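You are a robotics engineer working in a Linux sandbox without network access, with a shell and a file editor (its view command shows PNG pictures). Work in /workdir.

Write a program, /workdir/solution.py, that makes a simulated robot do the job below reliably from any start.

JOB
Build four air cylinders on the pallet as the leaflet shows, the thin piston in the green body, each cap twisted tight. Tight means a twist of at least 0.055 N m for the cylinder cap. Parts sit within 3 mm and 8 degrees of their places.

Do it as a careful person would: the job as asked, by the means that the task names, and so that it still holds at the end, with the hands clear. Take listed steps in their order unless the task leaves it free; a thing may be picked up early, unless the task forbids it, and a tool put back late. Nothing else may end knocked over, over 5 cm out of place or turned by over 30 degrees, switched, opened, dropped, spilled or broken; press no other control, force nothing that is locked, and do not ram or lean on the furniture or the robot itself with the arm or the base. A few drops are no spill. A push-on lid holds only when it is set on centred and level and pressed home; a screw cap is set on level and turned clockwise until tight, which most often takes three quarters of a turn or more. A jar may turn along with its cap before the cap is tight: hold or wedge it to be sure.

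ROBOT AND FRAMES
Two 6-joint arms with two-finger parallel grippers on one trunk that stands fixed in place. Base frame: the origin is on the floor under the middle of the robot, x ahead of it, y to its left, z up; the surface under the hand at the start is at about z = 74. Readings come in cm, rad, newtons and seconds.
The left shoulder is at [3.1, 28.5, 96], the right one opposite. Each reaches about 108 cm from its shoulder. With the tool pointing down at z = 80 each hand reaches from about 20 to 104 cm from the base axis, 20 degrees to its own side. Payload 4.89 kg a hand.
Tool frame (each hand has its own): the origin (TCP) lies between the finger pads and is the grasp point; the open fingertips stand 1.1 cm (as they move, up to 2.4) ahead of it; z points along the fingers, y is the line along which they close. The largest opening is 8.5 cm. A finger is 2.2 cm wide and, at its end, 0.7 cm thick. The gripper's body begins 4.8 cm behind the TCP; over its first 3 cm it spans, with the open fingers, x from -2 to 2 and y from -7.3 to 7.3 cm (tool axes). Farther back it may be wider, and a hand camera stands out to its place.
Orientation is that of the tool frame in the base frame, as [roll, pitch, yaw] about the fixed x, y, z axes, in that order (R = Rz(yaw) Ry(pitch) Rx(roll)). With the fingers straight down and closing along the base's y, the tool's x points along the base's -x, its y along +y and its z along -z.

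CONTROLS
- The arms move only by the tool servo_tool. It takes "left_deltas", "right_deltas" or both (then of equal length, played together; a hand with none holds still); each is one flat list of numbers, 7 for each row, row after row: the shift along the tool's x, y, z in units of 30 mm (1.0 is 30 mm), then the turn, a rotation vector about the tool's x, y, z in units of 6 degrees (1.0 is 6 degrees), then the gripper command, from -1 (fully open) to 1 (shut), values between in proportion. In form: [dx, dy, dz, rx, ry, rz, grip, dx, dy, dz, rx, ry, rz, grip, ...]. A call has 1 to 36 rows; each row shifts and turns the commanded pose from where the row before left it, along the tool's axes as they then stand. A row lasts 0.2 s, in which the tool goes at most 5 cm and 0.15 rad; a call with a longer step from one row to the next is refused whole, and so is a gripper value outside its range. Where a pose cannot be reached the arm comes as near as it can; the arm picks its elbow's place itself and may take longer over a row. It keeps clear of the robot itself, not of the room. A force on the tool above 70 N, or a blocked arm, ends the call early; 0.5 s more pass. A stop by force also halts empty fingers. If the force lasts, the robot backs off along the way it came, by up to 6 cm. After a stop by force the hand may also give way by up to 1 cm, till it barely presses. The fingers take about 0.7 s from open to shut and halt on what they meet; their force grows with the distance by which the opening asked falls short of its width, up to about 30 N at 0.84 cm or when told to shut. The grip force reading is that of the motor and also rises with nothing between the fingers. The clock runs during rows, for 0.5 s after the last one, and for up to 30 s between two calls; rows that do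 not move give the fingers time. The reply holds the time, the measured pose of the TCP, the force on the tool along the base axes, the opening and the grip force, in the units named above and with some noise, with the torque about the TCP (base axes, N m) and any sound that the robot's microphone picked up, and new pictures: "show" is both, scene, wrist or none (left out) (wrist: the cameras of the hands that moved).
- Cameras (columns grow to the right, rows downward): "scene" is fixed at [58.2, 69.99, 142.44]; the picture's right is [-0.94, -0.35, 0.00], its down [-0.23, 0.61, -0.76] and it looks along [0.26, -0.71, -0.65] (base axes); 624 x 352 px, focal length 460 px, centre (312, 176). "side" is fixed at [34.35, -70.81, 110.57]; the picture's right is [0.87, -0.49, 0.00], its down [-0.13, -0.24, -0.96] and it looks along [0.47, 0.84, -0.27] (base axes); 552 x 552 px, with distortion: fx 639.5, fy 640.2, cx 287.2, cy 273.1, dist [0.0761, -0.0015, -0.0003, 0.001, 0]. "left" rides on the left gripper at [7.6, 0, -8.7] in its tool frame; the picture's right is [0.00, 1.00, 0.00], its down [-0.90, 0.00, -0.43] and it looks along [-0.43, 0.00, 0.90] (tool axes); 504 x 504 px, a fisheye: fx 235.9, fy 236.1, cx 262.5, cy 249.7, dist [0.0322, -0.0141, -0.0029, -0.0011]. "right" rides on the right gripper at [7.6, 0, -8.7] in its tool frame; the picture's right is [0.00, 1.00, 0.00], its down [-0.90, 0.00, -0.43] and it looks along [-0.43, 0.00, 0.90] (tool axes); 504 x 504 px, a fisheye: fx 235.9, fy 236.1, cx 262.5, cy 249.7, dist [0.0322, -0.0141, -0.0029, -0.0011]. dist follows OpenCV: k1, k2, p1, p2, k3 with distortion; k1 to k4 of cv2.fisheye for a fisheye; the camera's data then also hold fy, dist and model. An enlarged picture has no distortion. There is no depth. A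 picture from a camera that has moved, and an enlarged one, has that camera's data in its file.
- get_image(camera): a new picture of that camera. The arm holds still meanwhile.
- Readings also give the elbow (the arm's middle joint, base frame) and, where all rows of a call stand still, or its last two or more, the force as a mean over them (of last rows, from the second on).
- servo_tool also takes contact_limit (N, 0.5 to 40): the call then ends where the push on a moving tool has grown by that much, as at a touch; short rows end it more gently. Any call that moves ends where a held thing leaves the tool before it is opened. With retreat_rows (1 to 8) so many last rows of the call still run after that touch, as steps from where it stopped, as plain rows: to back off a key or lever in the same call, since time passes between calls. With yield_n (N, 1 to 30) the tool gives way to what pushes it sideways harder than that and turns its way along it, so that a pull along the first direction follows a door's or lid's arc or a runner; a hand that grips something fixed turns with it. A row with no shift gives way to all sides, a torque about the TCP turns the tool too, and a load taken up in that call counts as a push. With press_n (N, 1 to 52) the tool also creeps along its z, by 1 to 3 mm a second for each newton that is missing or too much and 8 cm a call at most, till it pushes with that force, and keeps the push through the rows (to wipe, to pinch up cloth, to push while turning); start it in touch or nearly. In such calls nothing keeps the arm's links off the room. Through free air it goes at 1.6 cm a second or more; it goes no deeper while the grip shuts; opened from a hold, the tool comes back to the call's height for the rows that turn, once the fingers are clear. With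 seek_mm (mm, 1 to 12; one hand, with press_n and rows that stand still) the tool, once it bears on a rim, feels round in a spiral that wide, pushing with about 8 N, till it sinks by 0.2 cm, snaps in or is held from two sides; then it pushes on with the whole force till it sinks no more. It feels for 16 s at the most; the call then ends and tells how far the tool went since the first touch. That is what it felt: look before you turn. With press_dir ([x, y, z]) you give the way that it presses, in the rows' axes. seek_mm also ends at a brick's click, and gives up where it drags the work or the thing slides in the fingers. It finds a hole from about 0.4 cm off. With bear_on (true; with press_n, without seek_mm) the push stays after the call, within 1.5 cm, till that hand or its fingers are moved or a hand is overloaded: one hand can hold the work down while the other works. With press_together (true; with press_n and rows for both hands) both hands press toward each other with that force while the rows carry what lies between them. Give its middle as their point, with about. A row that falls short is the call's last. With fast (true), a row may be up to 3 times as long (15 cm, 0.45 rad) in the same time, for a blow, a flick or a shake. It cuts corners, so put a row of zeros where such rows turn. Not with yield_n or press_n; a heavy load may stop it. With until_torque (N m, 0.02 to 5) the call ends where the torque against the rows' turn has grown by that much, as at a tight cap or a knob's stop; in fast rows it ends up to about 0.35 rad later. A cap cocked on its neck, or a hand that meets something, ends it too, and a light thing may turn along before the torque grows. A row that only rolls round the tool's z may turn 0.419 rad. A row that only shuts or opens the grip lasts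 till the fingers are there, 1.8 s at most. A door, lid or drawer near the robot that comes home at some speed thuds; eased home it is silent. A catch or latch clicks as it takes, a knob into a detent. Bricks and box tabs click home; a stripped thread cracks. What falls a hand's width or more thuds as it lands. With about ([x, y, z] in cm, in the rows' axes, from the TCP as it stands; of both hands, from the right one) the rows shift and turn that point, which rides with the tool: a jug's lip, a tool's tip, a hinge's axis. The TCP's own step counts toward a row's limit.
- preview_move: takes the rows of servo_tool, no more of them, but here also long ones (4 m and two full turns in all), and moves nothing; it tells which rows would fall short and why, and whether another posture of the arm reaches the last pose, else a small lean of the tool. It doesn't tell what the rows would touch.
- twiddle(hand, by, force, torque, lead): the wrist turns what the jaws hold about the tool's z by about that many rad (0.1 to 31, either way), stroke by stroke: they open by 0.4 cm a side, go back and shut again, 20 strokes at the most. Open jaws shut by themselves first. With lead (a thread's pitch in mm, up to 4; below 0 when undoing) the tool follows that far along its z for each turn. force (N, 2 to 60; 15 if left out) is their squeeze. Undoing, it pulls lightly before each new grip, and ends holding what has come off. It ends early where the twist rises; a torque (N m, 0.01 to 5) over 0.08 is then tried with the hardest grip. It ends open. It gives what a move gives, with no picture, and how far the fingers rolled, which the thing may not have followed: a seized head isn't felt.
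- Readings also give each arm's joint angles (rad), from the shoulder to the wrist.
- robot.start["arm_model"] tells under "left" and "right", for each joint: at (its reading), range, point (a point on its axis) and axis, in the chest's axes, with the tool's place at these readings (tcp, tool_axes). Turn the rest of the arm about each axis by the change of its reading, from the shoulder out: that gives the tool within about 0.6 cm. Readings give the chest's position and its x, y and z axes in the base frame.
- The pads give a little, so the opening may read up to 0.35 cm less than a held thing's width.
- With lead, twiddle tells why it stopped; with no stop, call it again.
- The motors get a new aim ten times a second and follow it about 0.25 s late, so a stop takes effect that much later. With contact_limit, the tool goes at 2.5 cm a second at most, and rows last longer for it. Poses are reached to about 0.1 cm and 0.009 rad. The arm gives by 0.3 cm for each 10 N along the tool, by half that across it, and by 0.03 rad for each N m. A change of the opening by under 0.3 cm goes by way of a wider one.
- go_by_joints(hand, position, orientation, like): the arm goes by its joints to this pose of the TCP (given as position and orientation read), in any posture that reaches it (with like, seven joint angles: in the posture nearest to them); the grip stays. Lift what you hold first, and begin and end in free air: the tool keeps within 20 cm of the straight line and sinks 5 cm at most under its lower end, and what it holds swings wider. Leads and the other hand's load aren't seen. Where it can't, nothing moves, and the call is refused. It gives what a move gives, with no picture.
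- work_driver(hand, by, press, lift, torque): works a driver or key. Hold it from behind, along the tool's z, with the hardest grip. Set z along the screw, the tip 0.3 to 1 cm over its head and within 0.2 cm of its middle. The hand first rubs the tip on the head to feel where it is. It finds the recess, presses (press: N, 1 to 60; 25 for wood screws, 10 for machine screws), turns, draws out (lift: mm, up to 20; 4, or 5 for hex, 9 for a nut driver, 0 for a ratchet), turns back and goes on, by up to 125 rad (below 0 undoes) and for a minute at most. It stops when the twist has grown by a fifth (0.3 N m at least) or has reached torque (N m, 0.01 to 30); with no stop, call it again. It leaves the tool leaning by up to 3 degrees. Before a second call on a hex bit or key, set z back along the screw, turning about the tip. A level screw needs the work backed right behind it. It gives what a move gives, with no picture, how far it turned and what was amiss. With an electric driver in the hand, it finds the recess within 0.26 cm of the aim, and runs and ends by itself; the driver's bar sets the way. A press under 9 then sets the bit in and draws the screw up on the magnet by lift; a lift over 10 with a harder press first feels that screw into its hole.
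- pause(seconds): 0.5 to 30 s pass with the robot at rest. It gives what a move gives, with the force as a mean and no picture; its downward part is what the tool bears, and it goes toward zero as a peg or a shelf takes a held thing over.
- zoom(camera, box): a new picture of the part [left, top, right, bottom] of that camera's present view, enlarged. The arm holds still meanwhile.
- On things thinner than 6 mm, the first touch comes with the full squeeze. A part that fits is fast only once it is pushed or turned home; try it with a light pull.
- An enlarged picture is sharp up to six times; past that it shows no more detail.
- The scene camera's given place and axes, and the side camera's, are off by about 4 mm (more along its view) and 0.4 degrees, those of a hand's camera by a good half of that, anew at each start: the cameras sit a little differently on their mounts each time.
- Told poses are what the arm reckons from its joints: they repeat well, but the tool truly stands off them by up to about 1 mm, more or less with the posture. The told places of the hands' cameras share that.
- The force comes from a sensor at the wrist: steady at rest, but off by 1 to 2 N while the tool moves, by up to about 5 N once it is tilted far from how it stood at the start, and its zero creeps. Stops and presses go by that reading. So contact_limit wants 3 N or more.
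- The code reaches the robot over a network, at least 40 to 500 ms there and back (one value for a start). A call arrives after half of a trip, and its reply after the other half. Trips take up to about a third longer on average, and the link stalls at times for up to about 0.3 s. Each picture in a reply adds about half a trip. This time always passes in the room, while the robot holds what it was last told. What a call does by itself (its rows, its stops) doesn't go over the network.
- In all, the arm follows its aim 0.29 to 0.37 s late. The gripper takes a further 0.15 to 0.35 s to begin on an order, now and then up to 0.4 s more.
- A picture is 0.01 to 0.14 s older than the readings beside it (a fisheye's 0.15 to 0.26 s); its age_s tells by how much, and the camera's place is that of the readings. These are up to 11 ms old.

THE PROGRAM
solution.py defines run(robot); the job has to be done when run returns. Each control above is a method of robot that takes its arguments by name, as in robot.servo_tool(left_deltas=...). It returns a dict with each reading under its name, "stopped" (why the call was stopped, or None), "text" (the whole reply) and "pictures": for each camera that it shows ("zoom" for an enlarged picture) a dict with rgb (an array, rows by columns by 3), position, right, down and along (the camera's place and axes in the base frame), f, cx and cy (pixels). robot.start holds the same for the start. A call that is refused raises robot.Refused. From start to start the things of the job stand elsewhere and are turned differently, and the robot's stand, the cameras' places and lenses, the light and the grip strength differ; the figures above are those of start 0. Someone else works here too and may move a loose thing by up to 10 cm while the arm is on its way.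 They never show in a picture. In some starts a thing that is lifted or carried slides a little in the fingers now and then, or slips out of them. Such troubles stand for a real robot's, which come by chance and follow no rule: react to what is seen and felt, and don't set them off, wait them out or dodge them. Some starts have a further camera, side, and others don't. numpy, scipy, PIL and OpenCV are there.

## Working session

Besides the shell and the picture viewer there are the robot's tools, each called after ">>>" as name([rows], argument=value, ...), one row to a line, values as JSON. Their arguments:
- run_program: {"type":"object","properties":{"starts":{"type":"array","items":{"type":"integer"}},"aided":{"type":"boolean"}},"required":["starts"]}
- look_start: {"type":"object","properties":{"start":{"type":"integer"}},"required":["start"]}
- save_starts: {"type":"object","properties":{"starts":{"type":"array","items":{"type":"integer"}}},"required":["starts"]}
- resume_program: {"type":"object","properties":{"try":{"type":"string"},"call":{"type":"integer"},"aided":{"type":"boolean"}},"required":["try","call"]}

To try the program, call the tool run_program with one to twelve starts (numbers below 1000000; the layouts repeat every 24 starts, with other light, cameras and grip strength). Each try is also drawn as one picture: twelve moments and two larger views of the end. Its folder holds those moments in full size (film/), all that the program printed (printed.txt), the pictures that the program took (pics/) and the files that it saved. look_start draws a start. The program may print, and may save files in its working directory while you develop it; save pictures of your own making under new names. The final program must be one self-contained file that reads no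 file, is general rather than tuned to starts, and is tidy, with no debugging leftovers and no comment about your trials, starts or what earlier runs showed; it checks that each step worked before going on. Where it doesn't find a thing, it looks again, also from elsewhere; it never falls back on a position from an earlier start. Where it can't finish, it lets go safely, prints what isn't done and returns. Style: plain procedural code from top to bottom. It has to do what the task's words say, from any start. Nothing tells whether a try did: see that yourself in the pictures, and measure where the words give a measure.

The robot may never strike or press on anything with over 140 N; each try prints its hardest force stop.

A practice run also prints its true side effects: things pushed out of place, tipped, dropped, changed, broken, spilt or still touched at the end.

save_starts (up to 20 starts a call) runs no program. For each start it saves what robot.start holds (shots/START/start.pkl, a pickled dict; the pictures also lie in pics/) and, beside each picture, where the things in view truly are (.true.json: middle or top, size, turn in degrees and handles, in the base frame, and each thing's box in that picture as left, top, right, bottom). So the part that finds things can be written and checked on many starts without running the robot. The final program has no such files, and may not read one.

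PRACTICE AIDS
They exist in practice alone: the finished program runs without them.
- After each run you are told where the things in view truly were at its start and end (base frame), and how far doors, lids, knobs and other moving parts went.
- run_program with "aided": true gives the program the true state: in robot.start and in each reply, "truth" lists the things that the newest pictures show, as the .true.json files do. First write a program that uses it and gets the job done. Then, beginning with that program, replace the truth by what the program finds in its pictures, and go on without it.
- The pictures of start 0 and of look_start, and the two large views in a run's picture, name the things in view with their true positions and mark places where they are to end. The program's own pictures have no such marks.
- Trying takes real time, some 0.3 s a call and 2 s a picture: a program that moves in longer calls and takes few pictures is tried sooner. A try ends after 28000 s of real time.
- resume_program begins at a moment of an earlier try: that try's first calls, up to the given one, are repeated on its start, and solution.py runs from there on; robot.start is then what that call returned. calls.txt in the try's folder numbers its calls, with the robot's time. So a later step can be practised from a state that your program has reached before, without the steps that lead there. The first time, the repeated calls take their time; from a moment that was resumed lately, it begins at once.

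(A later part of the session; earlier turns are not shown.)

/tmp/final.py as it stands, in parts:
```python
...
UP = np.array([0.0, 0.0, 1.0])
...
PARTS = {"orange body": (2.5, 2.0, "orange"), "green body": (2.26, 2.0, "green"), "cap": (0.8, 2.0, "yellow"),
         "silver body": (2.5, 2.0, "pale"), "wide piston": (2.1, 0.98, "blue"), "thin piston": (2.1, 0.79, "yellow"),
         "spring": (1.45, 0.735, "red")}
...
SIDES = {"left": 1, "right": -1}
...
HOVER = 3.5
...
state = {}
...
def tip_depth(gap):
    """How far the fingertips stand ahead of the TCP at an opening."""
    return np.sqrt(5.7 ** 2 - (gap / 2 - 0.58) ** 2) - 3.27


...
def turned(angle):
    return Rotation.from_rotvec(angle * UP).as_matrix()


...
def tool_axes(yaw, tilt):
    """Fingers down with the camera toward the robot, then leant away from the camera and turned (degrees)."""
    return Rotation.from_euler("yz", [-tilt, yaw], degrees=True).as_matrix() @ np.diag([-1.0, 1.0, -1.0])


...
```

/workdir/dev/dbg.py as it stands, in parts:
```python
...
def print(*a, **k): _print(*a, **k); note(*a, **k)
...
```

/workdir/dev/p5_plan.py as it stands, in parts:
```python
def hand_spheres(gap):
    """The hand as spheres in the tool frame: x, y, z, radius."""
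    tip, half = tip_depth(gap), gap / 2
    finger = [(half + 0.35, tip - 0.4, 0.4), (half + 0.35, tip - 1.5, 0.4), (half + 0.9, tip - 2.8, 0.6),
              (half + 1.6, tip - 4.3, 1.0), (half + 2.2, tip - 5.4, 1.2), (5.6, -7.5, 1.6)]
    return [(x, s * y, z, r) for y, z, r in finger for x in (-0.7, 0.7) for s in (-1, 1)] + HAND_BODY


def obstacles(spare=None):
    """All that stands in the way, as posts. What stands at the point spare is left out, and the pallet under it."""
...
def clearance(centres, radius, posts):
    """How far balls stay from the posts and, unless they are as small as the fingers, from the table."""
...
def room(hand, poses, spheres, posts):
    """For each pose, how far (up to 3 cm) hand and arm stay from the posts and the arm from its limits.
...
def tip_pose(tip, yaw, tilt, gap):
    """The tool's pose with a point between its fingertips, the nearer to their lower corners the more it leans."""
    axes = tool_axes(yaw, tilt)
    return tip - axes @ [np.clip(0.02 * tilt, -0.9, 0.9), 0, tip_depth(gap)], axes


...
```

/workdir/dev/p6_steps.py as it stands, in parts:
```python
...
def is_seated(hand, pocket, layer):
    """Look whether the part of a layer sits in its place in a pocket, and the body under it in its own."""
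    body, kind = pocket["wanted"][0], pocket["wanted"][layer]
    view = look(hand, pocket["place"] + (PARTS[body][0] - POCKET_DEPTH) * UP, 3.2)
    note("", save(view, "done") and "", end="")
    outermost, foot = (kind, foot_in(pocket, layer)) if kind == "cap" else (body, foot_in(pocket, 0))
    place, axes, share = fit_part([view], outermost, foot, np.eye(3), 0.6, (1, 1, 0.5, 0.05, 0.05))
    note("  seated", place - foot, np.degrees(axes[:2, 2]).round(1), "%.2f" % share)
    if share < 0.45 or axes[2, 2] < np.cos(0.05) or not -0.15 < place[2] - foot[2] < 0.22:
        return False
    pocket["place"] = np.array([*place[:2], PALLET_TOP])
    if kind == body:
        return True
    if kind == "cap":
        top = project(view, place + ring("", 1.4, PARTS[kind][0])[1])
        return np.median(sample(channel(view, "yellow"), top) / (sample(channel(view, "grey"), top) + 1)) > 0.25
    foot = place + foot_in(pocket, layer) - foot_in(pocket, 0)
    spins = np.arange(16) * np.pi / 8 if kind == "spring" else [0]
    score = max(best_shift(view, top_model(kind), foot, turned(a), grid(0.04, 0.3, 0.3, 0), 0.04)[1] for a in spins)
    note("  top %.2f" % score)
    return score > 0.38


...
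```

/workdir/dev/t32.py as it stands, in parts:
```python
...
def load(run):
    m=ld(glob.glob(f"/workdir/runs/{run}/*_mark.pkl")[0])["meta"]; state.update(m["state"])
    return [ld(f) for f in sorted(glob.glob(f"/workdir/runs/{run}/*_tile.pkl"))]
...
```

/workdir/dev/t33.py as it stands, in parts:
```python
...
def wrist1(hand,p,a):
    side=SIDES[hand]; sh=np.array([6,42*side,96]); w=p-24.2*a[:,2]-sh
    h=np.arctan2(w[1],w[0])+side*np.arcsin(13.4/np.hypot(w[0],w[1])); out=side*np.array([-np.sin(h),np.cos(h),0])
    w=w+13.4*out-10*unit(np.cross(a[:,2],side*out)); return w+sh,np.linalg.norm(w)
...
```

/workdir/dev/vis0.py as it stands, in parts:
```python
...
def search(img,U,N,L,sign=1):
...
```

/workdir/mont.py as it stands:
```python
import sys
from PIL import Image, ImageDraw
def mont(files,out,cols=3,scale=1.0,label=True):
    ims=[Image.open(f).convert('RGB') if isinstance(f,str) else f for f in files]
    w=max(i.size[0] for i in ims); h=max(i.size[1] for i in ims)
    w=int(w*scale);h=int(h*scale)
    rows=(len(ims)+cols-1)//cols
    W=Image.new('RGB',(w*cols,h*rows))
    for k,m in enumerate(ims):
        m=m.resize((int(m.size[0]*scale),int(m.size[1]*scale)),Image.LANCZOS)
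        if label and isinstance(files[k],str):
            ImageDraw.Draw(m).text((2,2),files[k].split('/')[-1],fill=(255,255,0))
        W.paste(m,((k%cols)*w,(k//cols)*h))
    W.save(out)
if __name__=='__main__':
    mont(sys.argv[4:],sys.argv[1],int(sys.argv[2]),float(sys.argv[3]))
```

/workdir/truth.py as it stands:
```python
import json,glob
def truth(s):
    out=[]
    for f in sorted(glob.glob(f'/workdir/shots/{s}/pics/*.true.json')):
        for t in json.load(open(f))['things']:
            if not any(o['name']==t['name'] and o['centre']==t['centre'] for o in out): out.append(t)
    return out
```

```bash
cd /workdir && cat runs/037_start12/log.txt | cut -c1-230
```

```text
calib left [0.067 0.038 0.053] 0.9935897435897436
calib right [-0.22   0.135  0.197] 0.9711538461538461
overview (38, 14, -10, -32) 0
pallet [89.999 -1.68  78.04 ] 0.88
parts oran(85,12) oran(78,-12) gree(86,19) cap(72,-17) cap(91,-17) cap(94,-29) cap(72,-31) silv(94,13) wide(71,26) wide(92,21) wide(71,-8) thin(95,28) spri(80,5) spri(76,13) spri(70,5) spri(87,-25)
mounts {'left': (array([ 7.667,  0.038, -8.647]), array([[ 0.001, -0.902, -0.432],
       [ 1.   ,  0.001,  0.   ],
       [ 0.   , -0.432,  0.902]])), 'right': (array([ 7.38 ,  0.135, -8.503]), array([[ 0.003, -0.903, -0.429],
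       [ 1.   ,  0.004, -0.   ],
       [ 0.002, -0.429,  0.903]]))}
ADD orange body [85.1 12.3] -> [92.7  4.4] room 1.5 left tilt 12.5 yaws -20 0 via None t 42.9
#9   see orange body [85.032 12.253 74.078] 0.82
#10   see orange body [85.044 12.251 74.024] 0.75
  gap 4.0 4.0 22.0
#11   held [ 0.02   0.009 -0.011] [-0.1 -0.1] 0.67 gap 4.0  mouth [ 0.03  -0.019  0.004] 0.96
#12   held [ 0.03  -0.    -0.021] [-0.8  0.2] 0.64 gap 4.0  mouth [-0.004  0.021  0.004] 1.00
  miss [ 0.039 -0.033 -0.026]  miss [ 0.019 -0.003 -0.016]
  sunk [ 0.019 -0.01  -0.586] [1.  0.2 0. ]
#13   seated [-0.055  0.019  0.048] [-0.2 -0.1] 0.77
  is_seated left 0 True pose [92.46  4.44 84.64] [-0.094 12.72 ] place [92.661  4.438 78.04 ]
ADD green body [86.3 19.5] -> [86.1  3.7] room 1.5 left tilt 0.0 yaws 0 0 via None t 92.0
#14   see green body [86.193 19.446 74.034] 0.85
#15   see green body [86.217 19.461 74.025] 0.77
  gap 3.96 4.0 22.0
#16   held [-0.009  0.002  0.013] [-0.5  0.1] 0.68 gap 3.96  mouth [ 0.043 -0.048  0.003] 1.00
#17   held [ 0.022 -0.005 -0.022] [-0.7  0.3] 0.64 gap 3.96  mouth [-0.011  0.013  0.002] 1.00
  miss [ 0.033  0.065 -0.002]  miss [ 0.013 -0.005  0.038]
  sunk [-0.037 -0.018 -0.602] [0.4 0.7 0.7]
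#18   seated [-0.053 -0.005  0.056] [-0.4 -0.1] 0.76
  is_seated left 0 True pose [86.06  3.67 84.27] [0.023 0.115] place [86.074  3.681 78.04 ]
ADD silver body [93.9 12.8] -> [93.9 -7.1] room 1.5 left tilt 7.5 yaws -40 0 via [73.999  0.32  74.   ] t 122.3
#19   see silver body [93.819 12.741 74.008] 0.81
#20   see silver body [93.823 12.742 74.032] 0.72
  gap 3.96 4.0 22.4
  set down [73.964  0.364 74.01 ] 3.96
ADD silver body [74.   0.4] -> [93.9 -7.1] room 1.5 right tilt 12.5 yaws 0 0 via None t 154.2
#21   see silver body [73.946  0.337 73.878] 0.91
#22   see silver body [73.946  0.337 73.875] 0.79
  gap 3.96 4.0 22.0
#23   held [-0.099  0.005 -0.078] [ 0.6 -0.1] 0.61 gap 3.96  mouth [-0.037  0.032 -0.002] 0.87
#24   held [ 0.04   0.003 -0.03 ] [ 0.5 -0.2] 0.60 gap 3.96  mouth [ 0.005  0.004 -0.002] 0.89
  miss [-0.032 -0.027 -0.005]  miss [-0.022 -0.027  0.005]  miss [0.008 0.023 0.025]
  sunk [ 0.038  0.033 -0.035] [ 0.4 -0.2  1.2]
  sought {'press_n': 4} [ 0.042  0.039 -0.045] [-1.3 -0.5  3.8] right joints allow a turn about the tool's z of: [2.793, -3.316]
  sought {'press_n': 7, 'seek_mm': 3} [ 0.104 -0.018 -0.786] [ 0.9 -0.5  1.4] right joints allow a turn about the tool's z of: [2.793, -3.142] | the right tool went since the first touch: [0.09, -0.05, -0.75] | stopped in row 4 (r
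#25   seated [ 0.188 -0.011 -0.142] [0.2 0.1] 0.77
  is_seated right 0 True pose [93.87 -7.06 84.51] [ 1.187 12.319] place [94.058 -7.055 78.04 ]
ADD orange body [ 78.5 -11.8] -> [87.3 -7.8] room 1.5 right tilt 0.0 yaws 0 0 via None t 202.2
#26   see orange body [ 78.423 -11.775  73.847] 0.93
#27   see orange body [ 78.462 -11.784  73.829] 0.84
  gap 4.0 4.0 22.5
#28   held [-0.09   0.005 -0.106] [1.  0.1] 0.73 gap 4.0  mouth [ 0.252 -0.021 -0.002] 1.00
#29   held [ 0.031  0.005 -0.036] [0.9 0. ] 0.70 gap 4.0  mouth [-0.052  0.009 -0.001] 0.88
  miss [0.006 0.001 0.019]
  sunk [ 0.004  0.011 -0.731] [-0.4 -0.3  3.3]
#30   seated [ 0.076  0.    -0.171] [ 0.1 -0. ] 0.74
  is_seated right 0 False pose [87.61 -7.78 84.41] [0.091 0.115] place [87.509 -7.788 78.04 ]
Trouble: the orange body is not seen in its place.
#31 t 228.8 [87.61 -7.78 84.41]
overview (38, 14, -10, -32) 0
pallet [89.917 -1.714 78.04 ] 0.68
parts cap(72,-17) cap(91,-17) cap(94,-29) cap(72,-31) wide(71,26) wide(92,21) wide(71,-8) thin(95,28) spri(76,13) spri(80,5) spri(70,5) spri(87,-25)
hover [87.3 -7.8 78. ] 1.5 0 right 0
#40   seated [ 0.341  0.035 -0.175] [-0.1 -0. ] 0.77
  is_seated right 0 False pose [87.27 -7.85 82.64] [ 0.206 -0.115] place [87.293 -7.838 78.04 ]
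#41 #42 #43   ribs 0.834EXAMINE orange body [87.5 -7.9 78. ] [87.57 -7.82 78.56] [0.01 0.   1.  ] 0.67 home
overview (-42, -21, 6, 26, 46) 0
pallet [89.978 -1.707 78.04 ] 0.80
parts cap(72,-17) cap(91,-17) cap(94,-29) cap(72,-31) wide(92,21) wide(71,26) wide(71,-8) thin(95,28) spri(76,13) spri(80,5) spri(70,5) spri(87,-25)
hover [87.4 -7.9 78. ] 1.5 0 right 0
#54   seated [ 0.203  0.045 -0.167] [-0.1  0.1] 0.78
  is_seated right 0 False pose [87.41 -8.04 82.63] [0.034 0.172] place [87.406 -7.854 78.04 ]
#55 #56 #57   ribs 0.770EXAMINE orange body [87.5 -7.9 78. ] [87.58 -7.83 78.59] [0.01 0.01 1.  ] 0.65 home
hover [87.4 -7.9 78. ] 1.5 0 right 0
#58   seated [ 0.196  0.035 -0.202] [-0.1 -0. ] 0.76
  is_seated right 0 False pose [87.43 -7.9  82.63] [ 0.023 -0.115] place [87.406 -7.854 78.04 ]
Trouble: no orange body was found.
#59 t 378.7 [87.43 -7.9  82.63]
overview (38, 14, -10, -32) 0
pallet [89.907 -1.687 78.04 ] 0.68
parts cap(72,-17) cap(91,-17) cap(94,-29) cap(72,-31) wide(71,26) wide(92,21) wide(71,-8) thin(95,28) spri(76,13) spri(80,5) spri(70,5) spri(87,-25)
hover [87.3 -7.8 78. ] 1.5 0 right 0
#68   seated [ 0.33   0.025 -0.184] [-0.1  0. ] 0.78
  is_seated right 0 False pose [87.21 -7.76 82.59] [0.091 0.115] place [87.276 -7.809 78.04 ]
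#69 #70 #71   ribs 0.820EXAMINE orange body [87.4 -7.9 78. ] [87.58 -7.81 78.55] [ 0.01 -0.    1.  ] 0.67 home
overview (-42, -21, 6, 26, 46) 0
pallet [90.021 -1.71  78.04 ] 0.75
parts cap(72,-17) cap(91,-17) cap(94,-29) cap(72,-31) wide(92,21) wide(71,-8) wide(71,26) thin(95,28) spri(80,5) spri(76,13) spri(70,5) spri(87,-25)
hover [87.4 -7.9 78. ] 1.5 0 right 0
#82   seated [ 0.155  0.041 -0.187] [-0.1  0.1] 0.78
  is_seated right 0 False pose [87.47 -7.92 82.64] [-0.023 -0.   ] place [87.447 -7.856 78.04 ]
#83 #84 #85   ribs 0.769EXAMINE orange body [87.4 -7.9 78. ] [87.58 -7.82 78.56] [0.   0.01 1.  ] 0.67 home
hover [87.4 -7.9 78. ] 1.5 0 right 0
#86   seated [ 0.164  0.062 -0.211] [-0.1  0.1] 0.78
  is_seated right 0 False pose [87.45 -7.85 82.62] [0.091 0.115] place [87.447 -7.856 78.04 ]
Trouble: no orange body was found.
#87 t 530.6 [87.45 -7.85 82.62]
overview (38, 14, -10, -32) 0
pallet [89.908 -1.697 78.04 ] 0.67
parts cap(72,-17) cap(91,-17) cap(94,-29) cap(72,-31) wide(71,26) wide(92,21) wide(71,-8) thin(95,27) spri(76,13) spri(80,5) spri(70,5) spri(87,-25)
hover [87.3 -7.8 78. ] 1.5 0 right 0
#96   seated [ 0.351  0.016 -0.188] [-0.2  0. ] 0.76
  is_seated right 0 False pose [87.32 -7.79 82.57] [-0.091  0.229] place [87.273 -7.817 78.04 ]
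#97 #98 #99   ribs 0.795EXAMINE orange body [87.4 -7.9 78. ] [87.58 -7.83 78.59] [0.02 0.01 1.  ] 0.62 home
overview (-42, -21, 6, 26, 46) 0
pallet [89.983 -1.704 78.04 ] 0.78
parts cap(72,-17) cap(91,-17) cap(94,-29) cap(72,-31) wide(92,21) wide(71,-8) wide(71,26) thin(95,28) spri(80,5) spri(76,13) spri(70,6) spri(87,-25)
hover [87.4 -7.9 78. ] 1.5 0 right 0
#110   seated [ 0.21   0.043 -0.17 ] [-0.2  0.1] 0.77
  is_seated right 0 False pose [87.38 -7.83 82.59] [-0.091 -0.   ] place [87.41  -7.851 78.04 ]
#111 #112 #113   ribs 0.789EXAMINE orange body [87.4 -7.9 78. ] [87.58 -7.81 78.57] [-0.    0.01  1.  ] 0.64 home
hover [87.4 -7.9 78. ] 1.5 0 right 0
#114   seated [ 0.18   0.061 -0.189] [0.  0.1] 0.76
  is_seated right 0 False pose [87.42 -7.78 82.58] [-0.321 -0.229] place [87.41  -7.851 78.04 ]
Trouble: no orange body was found.
#115 t 673.5 [87.42 -7.78 82.58]
overview (38, 14, -10, -32) 0
pallet [89.904 -1.69  78.04 ] 0.69
parts cap(72,-17) cap(91,-17) cap(94,-29) cap(72,-31) wide(71,-8) wide(92,21) wide(71,26) thin(95,28) spri(76,13) spri(80,5) spri(70,5) spri(87,-25)
hover [87.3 -7.8 78. ] 1.5 0 right 0
#124   seated [ 0.347  0.001 -0.122] [-0.2  0.1] 0.76
  is_seated right 0 True pose [87.2  -7.77 82.68] [-0.091 -0.   ] place [87.604 -7.803 78.04 ]
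Cylinder 1 (orange body): not done: wide piston, spring, cap, tightening.
Cylinder 2 (silver body): not done: wide piston, spring, cap, tightening.
Cylinder 3 (green body): not done: thin piston, spring, cap, tightening.
Cylinder 4 (orange body): not done: wide piston, spring, cap, tightening.
```

```bash
cd /workdir && cat > dev/t34.py <<'EOF'
import glob,re,numpy as np
for f in sorted(glob.glob("/workdir/runs/0[2-3][0-9]_*/log.txt")):
    t=open(f).read().split("\n"); hand=None; z={"left":[],"right":[]}; s={"left":[],"right":[]}; cal={}; sc={"left":[],"right":[]}
    for l in t:
        m=re.match(r"calib (\w+) \[(.*)\] (\S+)",l)
        if m: cal[m[1]]=(np.array(m[2].split(),float),float(m[3]))
        m=re.search(r"ADD (.*?) \[.*room \S+ (\w+)",l)
        if m: hand=m[2]; kind=m[1]
        m=re.search(r"hover .* (left|right) ",l)
        if m: hand=m[1]; kind="hover"
        m=re.search(r"see (\w+ body|cap) \[(.*?)\] (\S+)",l)
        if m and float(m[3])>.55:
            v=float(m[2].split()[2])
            if v<75: (z if m[1]!="cap" else sc)[hand].append(v-74)
        m=re.search(r"seated \[(.*?)\] \[.*?\] (\S+)",l)
        if m and float(m[2])>.5: s[hand].append(float(m[1].split()[2]))
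    md=lambda a:"%5.2f(%2d)"%(np.median(a),len(a)) if a else "    -    "
    if cal: print(f.split("/")[3].ljust(13)," | ".join("%s cal z %5.2f %.2f body %s cap %s seat %s"%(h[0],cal[h][0][2],cal[h][1],md(z[h]),md(sc[h]),md(s[h])) for h in cal))
EOF
python3 dev/t34.py
```

```text
Traceback (most recent call last):
  File "/workdir/dev/t34.py", line 14, in <module>
    if v<75: (z if m[1]!="cap" else sc)[hand].append(v-74)
             ~~~~~~~~~~~~~~~~~~~~~~~~~~^^^^^^
KeyError: None
```

```bash
cd /workdir && P=runs/037_start12/pics; ls $P | head -24 | tr '\n' ' '; python3 mont.py m.png 4 0.8 $P/005_zoom.png $P/008_zoom.png $P/013_zoom.png $P/015_zoom.png; cat $P/013_zoom.json; cat dev/off.py
```

```text
000_left.json 000_left.png 000_right.json 000_right.png 000_scene.json 000_scene.png 000_side.json 000_side.png 001_left.json 001_left.png 002_right.json 002_right.png 005_zoom.json 005_zoom.png 008_zoom.json 008_zoom.png 013_zoom.json 013_zoom.png 015_zoom.json 015_zoom.png 021_zoom.json 021_zoom.png 022_zoom.json 022_zoom.png {"position": [52.4, -19.97, 110.71], "right": [-0.0018, 1.0, -0.0018], "down": [0.9029, 0.0024, 0.4298], "along": [0.4298, -0.0009, -0.9029], "f": 622.9, "cx": 251.8, "cy": 46.0, "age_s": 0.198}import pickle,sys,os,glob
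_d=os.path.dirname(os.path.abspath(__file__))
for _f in sorted(glob.glob(_d+'/p[0-9]_*.py')): exec(compile(open(_f).read(),_f,'exec'))
def note(*a,**k): print(*a,**k)
np.set_printoptions(precision=3, suppress=True, linewidth=200)
from PIL import Image
sys.path.insert(0,_d+'/..')
from mont import mont
def lv(f,h,mount=None,toolframe=False):
    pic,last=pickle.load(open(f,'rb')); mp,ma=mount or (CAMERA_PLACE,CAMERA_AXES)
    p,R=np.array(last[h+'_position']),Rotation.from_euler('xyz',last[h+'_orientation']).as_matrix()
    if toolframe: p,R=np.zeros(3),np.eye(3)
    return dict(rgb=pic['rgb'].astype(np.float32),eye=p+R@mp,axes=R@ma,f=pic['f'],centre=np.array([pic['cx'],pic['cy']]),gap=last[h+'_finger_gap'],last=last,p=p,R=R)
def mountof(D,h,gs=(5,2)):
    r=mount_from_fingers([lv(f'{D}/fing_{h}_{g}.pkl',h,toolframe=True) for g in gs]); return r[:2],r[2]
def draw(v,model,p,R,scale=1):
    im=cv2.resize(v['rgb'].astype(np.uint8),None,fx=scale,fy=scale)
    for name,pts,U,N in placed(v,model,p,R):
        if not len(U): continue
        o,s=find_edges(channel(v,name),U,N,2)
        for u,a,b in zip(U,o,s): cv2.circle(im,tuple(int(round(c)) for c in (u+.5)*scale-.5),1,(0,255,0) if abs(a)<1.3 and b>.9 else (255,0,255),-1)
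    return Image.fromarray(im)
def ld(f):
    v=pickle.load(open(f,'rb')); v['rgb']=v['rgb'].astype(np.float32); return v
def pil(v): return Image.fromarray(v['rgb'].astype(np.uint8))
from truth import truth
def oldtiles(s):
    D=f'/workdir/runs/008_start{s}'; M={h:mountof(D,h)[0] for h in ('left','right')}; V=[]
    for f in sorted(glob.glob(D+'/tile*.pkl')):
        h='right' if '_-19' in f else 'left'; v=lv(f,h,M[h]); v['hidden']=finger_mask(v,v['p'],v['R'],v['gap']); V.append(v)
    return V

def tiles(s):
    if s<24: return oldtiles(s)
    return [ld(f) for f in sorted(glob.glob(f'/workdir/runs/018_start{s}/tile*.pkl'))]
SS=(24,25,2,27,28,29,6,31,32,33,10,11)
```

View /workdir/m.png

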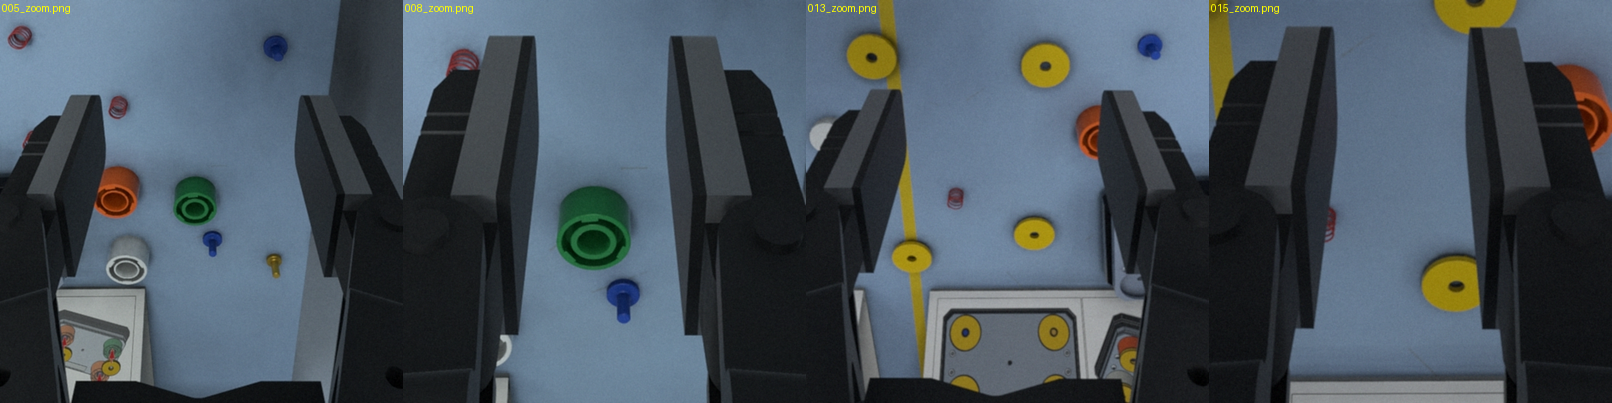

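```bash
cd /workdir && sed -i 's/if m and float(m\[3\])>.55:/if m and hand and float(m[3])>.55:/; s/if m and float(m\[2\])>.5:/if m and hand and float(m[2])>.5:/' dev/t34.py && python3 dev/t34.py
```

```text
025_start49   l cal z -0.14 0.98 body     -     cap     -     seat     -     | r cal z  0.25 0.98 body     -     cap     -     seat     -    
025_start53   l cal z  0.09 0.81 body     -     cap     -     seat     -     | r cal z  0.10 0.99 body     -     cap     -     seat     -    
028_start73   l cal z  0.26 0.98 body     -     cap     -     seat     -     | r cal z  0.12 0.98 body -0.04( 2) cap     -     seat     -    
028_start77   l cal z -0.11 0.96 body -0.08( 2) cap     -     seat     -     | r cal z -0.09 0.99 body     -     cap     -     seat     -    
029_start29   l cal z  0.34 0.96 body -0.02( 8) cap  0.05( 2) seat  0.04(12) | r cal z  0.15 0.99 body     -     cap  0.00( 6) seat  0.01(12)
029_start30   l cal z -0.34 0.99 body -0.06( 8) cap -0.01( 8) seat  0.01(23) | r cal z  0.33 0.98 body     -     cap     -     seat -0.00( 1)
029_start34   l cal z  0.12 0.96 body -0.04( 8) cap  0.02( 4) seat  0.01(21) | r cal z -0.28 0.89 body     -     cap  0.04( 4) seat  0.04( 4)
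029_start35   l cal z -0.11 0.96 body -0.03( 8) cap  0.03( 4) seat -0.01(14) | r cal z -0.26 0.95 body     -     cap  0.03( 4) seat  0.00(10)
030_start74   l cal z -0.03 0.98 body -0.02( 8) cap  0.04( 6) seat  0.02(21) | r cal z  0.12 0.81 body     -     cap  0.04( 2) seat  0.10( 3)
030_start75   l cal z  0.40 0.98 body -0.03( 8) cap  0.04( 4) seat  0.01(18) | r cal z  0.29 0.99 body     -     cap  0.08( 4) seat  0.10( 6)
030_start76   l cal z -0.33 0.95 body -0.01(10) cap  0.04( 6) seat  0.04(22) | r cal z  0.06 0.94 body     -     cap -0.09( 2) seat -0.12( 2)
030_start79   l cal z  0.29 0.93 body -0.01(12) cap  0.06( 4) seat  0.05(20) | r cal z -0.30 0.99 body     -     cap  0.11( 4) seat  0.11( 5)
030_start80   l cal z  0.17 0.93 body  0.00( 8) cap     -     seat  0.02( 8) | r cal z -0.12 0.97 body     -     cap  0.02( 8) seat  0.05(16)
030_start81   l cal z -0.20 0.94 body -0.03( 8) cap  0.03( 8) seat  0.03(23) | r cal z -0.05 0.87 body     -     cap     -     seat -0.02( 1)
031_start100  l cal z -0.14 0.96 body  0.02( 8) cap  0.07( 6) seat  0.07(21) | r cal z  0.09 1.00 body     -     cap  0.09( 2) seat  0.06( 3)
031_start101  l cal z  0.04 0.97 body -0.01( 8) cap  0.04( 2) seat  0.02(12) | r cal z  0.11 0.98 body     -     cap  0.02( 6) seat  0.03(12)
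031_start102  l cal z -0.16 0.96 body -0.03( 8) cap  0.03(10) seat  0.03(20) | r cal z -0.15 0.90 body     -     cap     -     seat  0.02( 1)
031_start103  l cal z  0.31 0.95 body -0.02( 6) cap  0.04( 4) seat  0.03(15) | r cal z  0.29 0.98 body     -     cap  0.03( 4) seat  0.04( 3)
031_start104  l cal z -0.16 0.96 body  0.00( 8) cap  0.07( 2) seat  0.05(11) | r cal z  0.10 0.97 body     -     cap -0.06( 6) seat -0.02(13)
031_start105  l cal z  0.28 0.95 body -0.02( 8) cap  0.03(10) seat  0.02(23) | r cal z  0.12 0.98 body     -     cap     -     seat -0.03( 1)
031_start106  l cal z  0.32 0.95 body -0.00( 4) cap  0.05( 4) seat  0.03(12) | r cal z -0.29 1.00 body     -     cap     -     seat     -    
031_start107  l cal z -0.08 0.91 body -0.09( 8) cap -0.03( 4) seat -0.03(14) | r cal z  0.19 1.00 body     -     cap  0.04( 4) seat  0.02(10)
031_start96   l cal z  0.42 0.99 body -0.06( 6) cap  0.01( 2) seat -0.02(13) | r cal z  0.65 0.98 body -0.01( 2) cap  0.03( 6) seat  0.05(11)
031_start97   l cal z  0.03 0.97 body  0.06( 8) cap  0.07( 4) seat  0.09(19) | r cal z -0.10 0.98 body     -     cap -0.05( 4) seat -0.07( 5)
031_start98   l cal z  0.07 0.93 body -0.04( 8) cap  0.02( 6) seat  0.03(21) | r cal z -0.61 0.83 body     -     cap -0.02( 2) seat  0.03( 4)
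031_start99   l cal z -0.01 0.98 body -0.05( 8) cap  0.01( 4) seat -0.02(18) | r cal z  0.29 0.99 body     -     cap -0.03( 4) seat  0.02( 6)
032_start120  l cal z -0.02 1.00 body -0.08( 6) cap -0.03( 2) seat -0.06(15) | r cal z  0.60 0.86 body  0.02( 4) cap  0.09( 4) seat  0.09(12)
032_start121  l cal z  0.27 0.96 body -0.00( 8) cap  0.06( 6) seat  0.08(23) | r cal z -0.09 0.91 body     -     cap  0.01( 6) seat -0.00( 1)
032_start122  l cal z -0.15 0.99 body -0.01( 8) cap  0.03( 8) seat  0.04(21) | r cal z -0.26 0.98 body     -     cap  0.04( 2) seat  0.06( 3)
032_start123  l cal z  0.28 0.98 body -0.08( 8) cap     -     seat -0.05( 8) | r cal z -0.09 0.93 body     -     cap     -     seat     -    
032_start124  l cal z  0.06 0.91 body  0.02(10) cap  0.08( 6) seat  0.05(21) | r cal z  0.06 0.98 body     -     cap  0.03( 2) seat  0.04( 3)
032_start125  l cal z -0.11 0.92 body -0.01(10) cap  0.01( 4) seat  0.01(14) | r cal z -0.41 0.98 body     -     cap -0.09( 8) seat -0.10(10)
032_start127  l cal z  0.07 0.92 body  0.03(14) cap  0.11( 4) seat  0.08(20) | r cal z  0.17 0.99 body     -     cap  0.06( 2) seat     -    
032_start128  l cal z  0.03 0.94 body  0.00( 8) cap     -     seat  0.03( 6) | r cal z  0.11 0.95 body     -     cap  0.05( 6) seat  0.02(12)
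033_start144  l cal z  0.24 0.99 body -0.06( 8) cap -0.02( 2) seat -0.05(15) | r cal z -0.12 0.93 body  0.06( 2) cap  0.13( 6) seat  0.15( 9)
033_start145  l cal z  0.34 0.98 body -0.03(10) cap  0.03( 8) seat  0.01(28) | r cal z -0.10 0.98 body     -     cap -0.02( 4) seat -0.05( 2)
033_start147  l cal z -0.50 0.99 body -0.09(10) cap -0.02( 6) seat -0.05(49) | r cal z  0.07 0.97 body     -     cap  0.07( 2) seat  0.05(15)
033_start148  l cal z -0.00 0.97 body -0.02( 8) cap  0.06( 8) seat  0.00(36) | r cal z  0.44 1.00 body     -     cap  0.01( 4) seat -0.00( 3)
033_start150  l cal z  0.14 0.98 body  0.01( 8) cap  0.07( 8) seat  0.06(24) | r cal z  0.46 0.96 body     -     cap     -     seat -0.00( 2)
033_start152  l cal z -0.40 0.96 body  0.02(12) cap     -     seat  0.04( 7) | r cal z  0.26 0.88 body -0.08( 2) cap -0.03(10) seat -0.06(21)
033_start154  l cal z -0.07 0.81 body -0.01(10) cap  0.06( 6) seat  0.03(26) | r cal z -0.65 0.83 body     -     cap  0.01( 2) seat -0.03( 2)
033_start155  l cal z  0.05 0.82 body -0.02(10) cap  0.05( 6) seat  0.05(16) | r cal z -0.13 1.00 body     -     cap  0.01( 6) seat  0.01(16)
035_start17   l cal z  0.56 0.99 body     -     cap     -     seat     -     | r cal z -0.63 0.98 body     -     cap     -     seat     -    
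035_start18   l cal z -0.23 0.94 body     -     cap     -     seat     -     | r cal z  0.09 0.92 body     -     cap     -     seat     -    
036_start18   l cal z -0.23 0.94 body     -     cap     -     seat     -     | r cal z  0.09 0.92 body     -     cap     -     seat     -    
037_start12   l cal z  0.05 0.99 body  0.03( 6) cap     -     seat  0.05( 2) | r cal z  0.20 0.97 body -0.14( 4) cap     -     seat -0.18(12)
```

```bash
cd /workdir && sed -i 's/not -0.15 < place\[2\] - foot\[2\] < 0.22:/not -0.35 < place[2] - foot[2] < 0.27:/' dev/p6_steps.py && grep -n "place\[2\] - foot" dev/p6_steps.py; ls shots | head -30; python3 - <<'EOF'
import pickle,glob
s=pickle.load(open(sorted(glob.glob('/workdir/shots/*/start.pkl'))[0],'rb'))
for j in s['arm_model']['left']['joints'] if 'joints' in s['arm_model']['left'] else [s['arm_model']['left']]: print(j)
EOF
cat dev/t32.py dev/t33.py
```

```text
239:    if share < 0.45 or axes[2, 2] < np.cos(0.05) or not -0.35 < place[2] - foot[2] < 0.27:
0
1
10
11
2
3
4
5
6
7
8
9
{'at': [0.20909, 0.06824, 0.0, 1.75283, 1.82108, 1.5708, 0.20926], 'range': [[-2.96706, 2.96706], [-1.65806, 1.95477], [0.0, 0.0], [0.03491, 2.86234], [-1.15192, 4.76475], [-2.96706, 2.96706], [-3.05433, 3.05433]], 'point': [[6.0, 42.0, 0.0], [3.14, 28.5, 0.0], [3.14, 28.5, 0.0], [8.69, 40.71, 42.4], [45.84, 32.83, 32.69], [43.2, 20.41, 32.69], [52.99, 18.33, 22.69]], 'axis': [[0.0, 0.0, -1.0], [0.2076, 0.9782, 0.0], [0.0, 0.0, 0.0], [0.2076, 0.9782, 0.0], [-0.2076, -0.9782, 0.0], [0.9782, -0.2076, 0.0], [0.0, 0.0, 1.0]], 'slides': [False, False, False, False, False, False, False], 'tcp': [52.99, 18.33, 8.49], 'tool_axes': [[-1.0, -0.0002, 0.0], [-0.0002, 1.0, 0.0], [0.0, 0.0, -1.0]]}
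from off import *
def load(run):
    m=ld(glob.glob(f"/workdir/runs/{run}/*_mark.pkl")[0])["meta"]; state.update(m["state"])
    return [ld(f) for f in sorted(glob.glob(f"/workdir/runs/{run}/*_tile.pkl"))]
if __name__=="__main__":
    V=load("035_start18")
    rgb=plan_view(V,TABLE)["rgb"].astype(np.uint8).copy()
    for x,y,r,t in state["fixed"]: cv2.circle(rgb,(int((y-MAP_Y[0])/CELL),int((x-MAP_X[0])/CELL)),1,(255,0,0) if t>90.8 else (255,0,255),-1)
    for x in range(60,118,10): cv2.putText(rgb,str(x),(5,int((x-MAP_X[0])/CELL)),0,0.5,(255,255,0))
    for y in range(-50,62,10): cv2.putText(rgb,str(y),(int((y-MAP_Y[0])/CELL),15),0,0.5,(255,255,0))
    mont([Image.fromarray(rgb[:, 300:]),pil(V[0]),pil(V[1])],"/workdir/m.png",3,0.9)
    L=state["leaflets"]; print("leaflet y max",L[:,1].max(),"x min",L[:,0].min())
    F=state["fixed"]; C=F[np.abs(F[:,3]-90.7)<1e-6]; print("cab",C[:,1].min())
    print(plan_carry("orange body",np.array([107.2,20.6,74]),free_spot(),40))
from t32 import *
load("035_start18")
def wrist1(hand,p,a):
    side=SIDES[hand]; sh=np.array([6,42*side,96]); w=p-24.2*a[:,2]-sh
    h=np.arctan2(w[1],w[0])+side*np.arcsin(13.4/np.hypot(w[0],w[1])); out=side*np.array([-np.sin(h),np.cos(h),0])
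    w=w+13.4*out-10*unit(np.cross(a[:,2],side*out)); return w+sh,np.linalg.norm(w)
if __name__=="__main__":
  tip=np.array([107.2,20.6,75.35]); posts=obstacles(tip)
  for yaw in (-40,-25,-10,5,20):
    for tilt in np.arange(15,45,0.5):
        p,a=tip_pose(tip,yaw,tilt,4); w,s=wrist1("left",p,a)
        if s<81.2:
            hand=min(clearance((p+a@np.array(q[:3]))[None],q[3],posts)[0] for q in hand_spheres(5.2))
            print(yaw,tilt,w.round(1),"stretch %.1f hand %.1f"%(s,hand)); break
  for p,t in (((78.6,32,80.4),37.6),((70.75,33.65,80.5),33)): print(wrist1("left",np.array(p),tool_axes(0,t)))
  load("035_start17"); print(state["fixed"][np.abs(state["fixed"][:,3]-90.7)<1e-6][:,1].min(), plan_carry("green body",np.array([103.4,41.7,74]),free_spot(),40))
  V=tiles(2); state["pallet"]=None
  print("start2 edge",table_edge(V,36))
```

View /workdir/runs/034_start18/pics/000_scene.png

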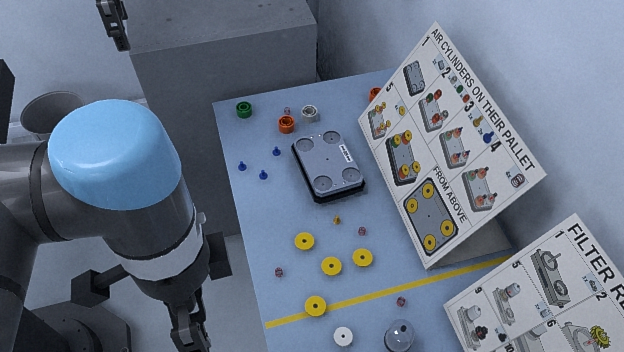

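View /workdir/runs/036_start18/film.png

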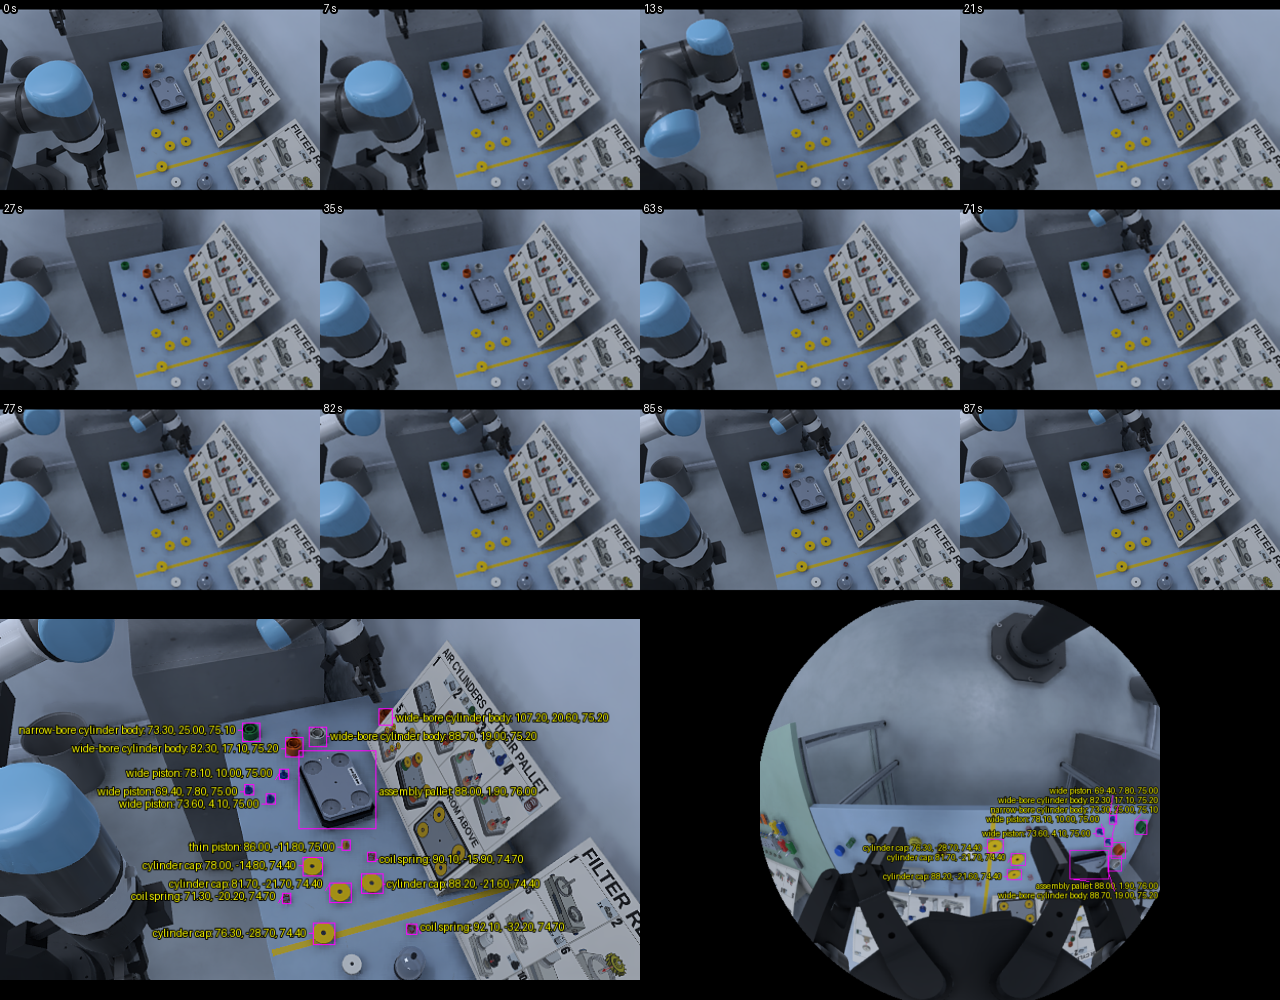

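```bash
cd /workdir && cat > dev/t35.py <<'EOF'
from t33 import *
import time
def plan_drag(part, near=0.0):
    kind, foot = part["kind"], part["foot"]
    height = PARTS[kind][0]
    posts, plans = obstacles(foot), []
    for hand, tilt in product(SIDES, np.arange(10, 40, 1.0)):
        gap = min(8.5, (height - 0.3) / np.sin(np.radians(tilt)) - 0.7)
        options = []
        for yaw, side in product(range(-45, 46, 5), (-1, 1)):
            axes = tool_axes(yaw, tilt) @ turned(side * np.pi / 2)
            back = turned(np.radians(yaw)) @ [-1, 0, 0]
            options.append((foot + height * UP + near * back - axes @ [0, side * gap / 2, tip_depth(gap)], axes, back, yaw, side))
        poses = [(o[0] + s, o[1]) for o in options for s in (HOVER * UP, 0, 3 * o[2], 6 * o[2])]
        rooms = room(hand, poses, hand_spheres(gap), posts).reshape(len(options), -1).min(axis=1)
        k = np.argmax(rooms); o = options[k]
        plans.append((rooms[k], hand, tilt, gap, o[3], o[4], wrist1(hand, o[0], o[1]), o[1][:, 1]))
    return sorted(plans, key=lambda p: -p[0])[:3]
load("035_start18")
for foot in ([107.2,20.6,74],[110,28,74]):
  for near in (0,0.5,1.0):
    t=time.time()
    for p in plan_drag({"kind":"orange body","foot":np.array(foot)},near)[:2]: print(foot,near,p)
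    print(time.time()-t)
EOF
cd dev && python3 t35.py
```

```text
[107.2, 20.6, 74] 0 (np.float64(-0.18468928159302234), 'left', np.float64(38.0), np.float64(2.873392340062037), 25, 1, (array([85.402, 27.878, 91.163]), np.float64(80.79344320497545)), array([0.714, 0.333, 0.616]))
[107.2, 20.6, 74] 0 (np.float64(-0.19545687077431229), 'left', np.float64(37.0), np.float64(2.9556083104694633), 25, 1, (array([85.583, 28.017, 91.567]), np.float64(80.92396696354432)), array([0.724, 0.338, 0.602]))
3.623471975326538
[107.2, 20.6, 74] 0.5 (np.float64(-0.08026163412478243), 'left', np.float64(33.0), np.float64(3.3393726093086586), 25, 1, (array([85.94 , 28.382, 93.125]), np.float64(81.14212164454312)), array([0.76 , 0.354, 0.545]))
[107.2, 20.6, 74] 0.5 (np.float64(-0.11088248748943896), 'left', np.float64(39.0), np.float64(2.795834603944649), 25, 1, (array([84.815, 27.548, 90.76 ]), np.float64(80.30053894680815)), array([0.704, 0.328, 0.629]))
3.711672306060791
[107.2, 20.6, 74] 1.0 (np.float64(0.10187849844330965), 'left', np.float64(34.0), np.float64(3.234241629937081), 25, 1, (array([85.331, 28.053, 92.757]), np.float64(80.61304848594267)), array([0.751, 0.35 , 0.559]))
[107.2, 20.6, 74] 1.0 (np.float64(0.09289218027805668), 'left', np.float64(33.0), np.float64(3.3393726093086586), 25, 1, (array([85.529, 28.192, 93.133]), np.float64(80.76954830511546)), array([0.76 , 0.354, 0.545]))
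3.903272867202759
[110, 28, 74] 0 (np.float64(-3.637767037950212), 'left', np.float64(23.0), np.float64(4.930470263544395), -15, -1, (array([88.232, 44.375, 95.987]), np.float64(82.2665069053493)), array([-0.889,  0.238, -0.391]))
[110, 28, 74] 0 (np.float64(-3.978919427045156), 'left', np.float64(22.0), np.float64(5.172827757618832), -10, -1, (array([88.432, 43.369, 96.197]), np.float64(82.44370921000043)), array([-0.913,  0.161, -0.375]))
4.305369853973389
[110, 28, 74] 0.5 (np.float64(-2.776368942586842), 'left', np.float64(22.0), np.float64(5.172827757618832), -15, -1, (array([87.98 , 44.416, 96.275]), np.float64(82.01621289989113)), array([-0.896,  0.24 , -0.375]))
[110, 28, 74] 0.5 (np.float64(-3.2389868612523145), 'left', np.float64(21.0), np.float64(5.4389418411757395), -10, -1, (array([88.172, 43.398, 96.471]), np.float64(82.18512104827087)), array([-0.919,  0.162, -0.358]))
4.388914108276367
[110, 28, 74] 1.0 (np.float64(-2.184386294355761), 'left', np.float64(21.0), np.float64(5.4389418411757395), -10, -1, (array([87.665, 43.475, 96.472]), np.float64(81.6800805659617)), array([-0.919,  0.162, -0.358]))
[110, 28, 74] 1.0 (np.float64(-2.4801236717109987), 'left', np.float64(20.0), np.float64(5.732369680358793), -10, -1, (array([87.905, 43.428, 96.729]), np.float64(81.92084297435093)), array([-0.925,  0.163, -0.342]))
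4.581340551376343
```

```bash
cd /workdir && cat > dev/t36.py <<'EOF'
from t33 import *
load("035_start18")
F=state["fixed"]; C=F[np.abs(F[:,3]-90.7)<1e-6]; L=state["leaflets"]; print("cab face",C[:,1].min()-.55,"leaflet y max",L[:,1].max()+.55,"x min",L[L[:,1]>5][:,0].min())
for foot in ([107.2,20.6,74],[110,28,74]):
  tip=np.array(foot)+1.35*UP; posts=obstacles(tip); res=[]
  for tilt in np.arange(-80,81,1.0):
    yaws=np.arange(-180,180,2.5)
    poses=[tip_pose(tip+up*UP,y,tilt,4) for y in yaws for up in (0,HOVER)]
    r=room("left",poses,hand_spheres(5.2),posts).reshape(-1,2).min(axis=1); k=np.argmax(r)
    p,a=poses[2*k]
    hand=min((clearance((p+a@np.array(q[:3]))[None],q[3],posts)[0],q[:3]) for q in hand_spheres(5.2))
    res.append((r[k],tilt,yaws[k],wrist1("left",p,a),hand))
  for x in sorted(res,key=lambda x:-x[0])[:8]: print(foot,"room %.1f tilt %.0f yaw %.0f"%x[:3],x[3][0].round(1),"%.1f hand %.1f"%(x[3][1],x[4][0]),np.round(x[4][1],1))
EOF
cd dev && python3 t36.py
```

```text
cab face 33.7 leaflet y max 15.8 x min 99.25
[107.2, 20.6, 74] room -5.0 tilt -25 yaw 158 [88.7 38.5 95.5] 82.8 hand -0.3 [ 0.7  4.8 -3.3]
[107.2, 20.6, 74] room -5.0 tilt 25 yaw -22 [88.7 38.5 95.5] 82.8 hand -0.3 [-0.7 -4.8 -3.3]
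[107.2, 20.6, 74] room -5.0 tilt -49 yaw -158 [84.6 27.7 86.4] 80.5 hand -1.4 [-0.7  5.6 -7.5]
[107.2, 20.6, 74] room -5.0 tilt 49 yaw 22 [84.6 27.7 86.4] 80.5 hand -1.4 [ 0.7 -5.6 -7.5]
[107.2, 20.6, 74] room -5.1 tilt -31 yaw -160 [88.  30.6 93.7] 82.8 hand -1.6 [-0.7  5.6 -7.5]
[107.2, 20.6, 74] room -5.1 tilt 31 yaw 20 [88.  30.6 93.7] 82.8 hand -1.6 [-0.7 -5.6 -7.5]
[107.2, 20.6, 74] room -5.1 tilt -48 yaw -158 [84.8 27.8 86.9] 80.6 hand -1.5 [ 0.7  5.6 -7.5]
[107.2, 20.6, 74] room -5.1 tilt 48 yaw 22 [84.8 27.8 86.9] 80.6 hand -1.5 [-0.7 -5.6 -7.5]
[110, 28, 74] room -7.3 tilt -27 yaw 165 [89.5 44.1 94.8] 83.6 hand -1.6 [-0.7 -5.6 -7.5]
[110, 28, 74] room -7.3 tilt 27 yaw -15 [89.5 44.1 94.8] 83.6 hand -1.6 [-0.7  5.6 -7.5]
[110, 28, 74] room -7.5 tilt -28 yaw 155 [89.5 46.  94.7] 83.6 hand -1.8 [  0   0 -15]
[110, 28, 74] room -7.5 tilt 28 yaw -25 [89.5 46.  94.7] 83.6 hand -2.1 [ 7.6  0.  -9.5]
[110, 28, 74] room -7.9 tilt -29 yaw 150 [89.5 47.  94.6] 83.6 hand -2.5 [  0   0 -15]
[110, 28, 74] room -7.9 tilt 29 yaw -30 [89.5 47.  94.6] 83.6 hand -2.8 [ 7.6  0.  -9.5]
[110, 28, 74] room -8.0 tilt -26 yaw 170 [89.8 43.2 95. ] 83.8 hand -1.6 [-0.7 -5.6 -7.5]
[110, 28, 74] room -8.0 tilt 26 yaw -10 [89.8 43.2 95. ] 83.8 hand -1.6 [-0.7  5.6 -7.5]
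```

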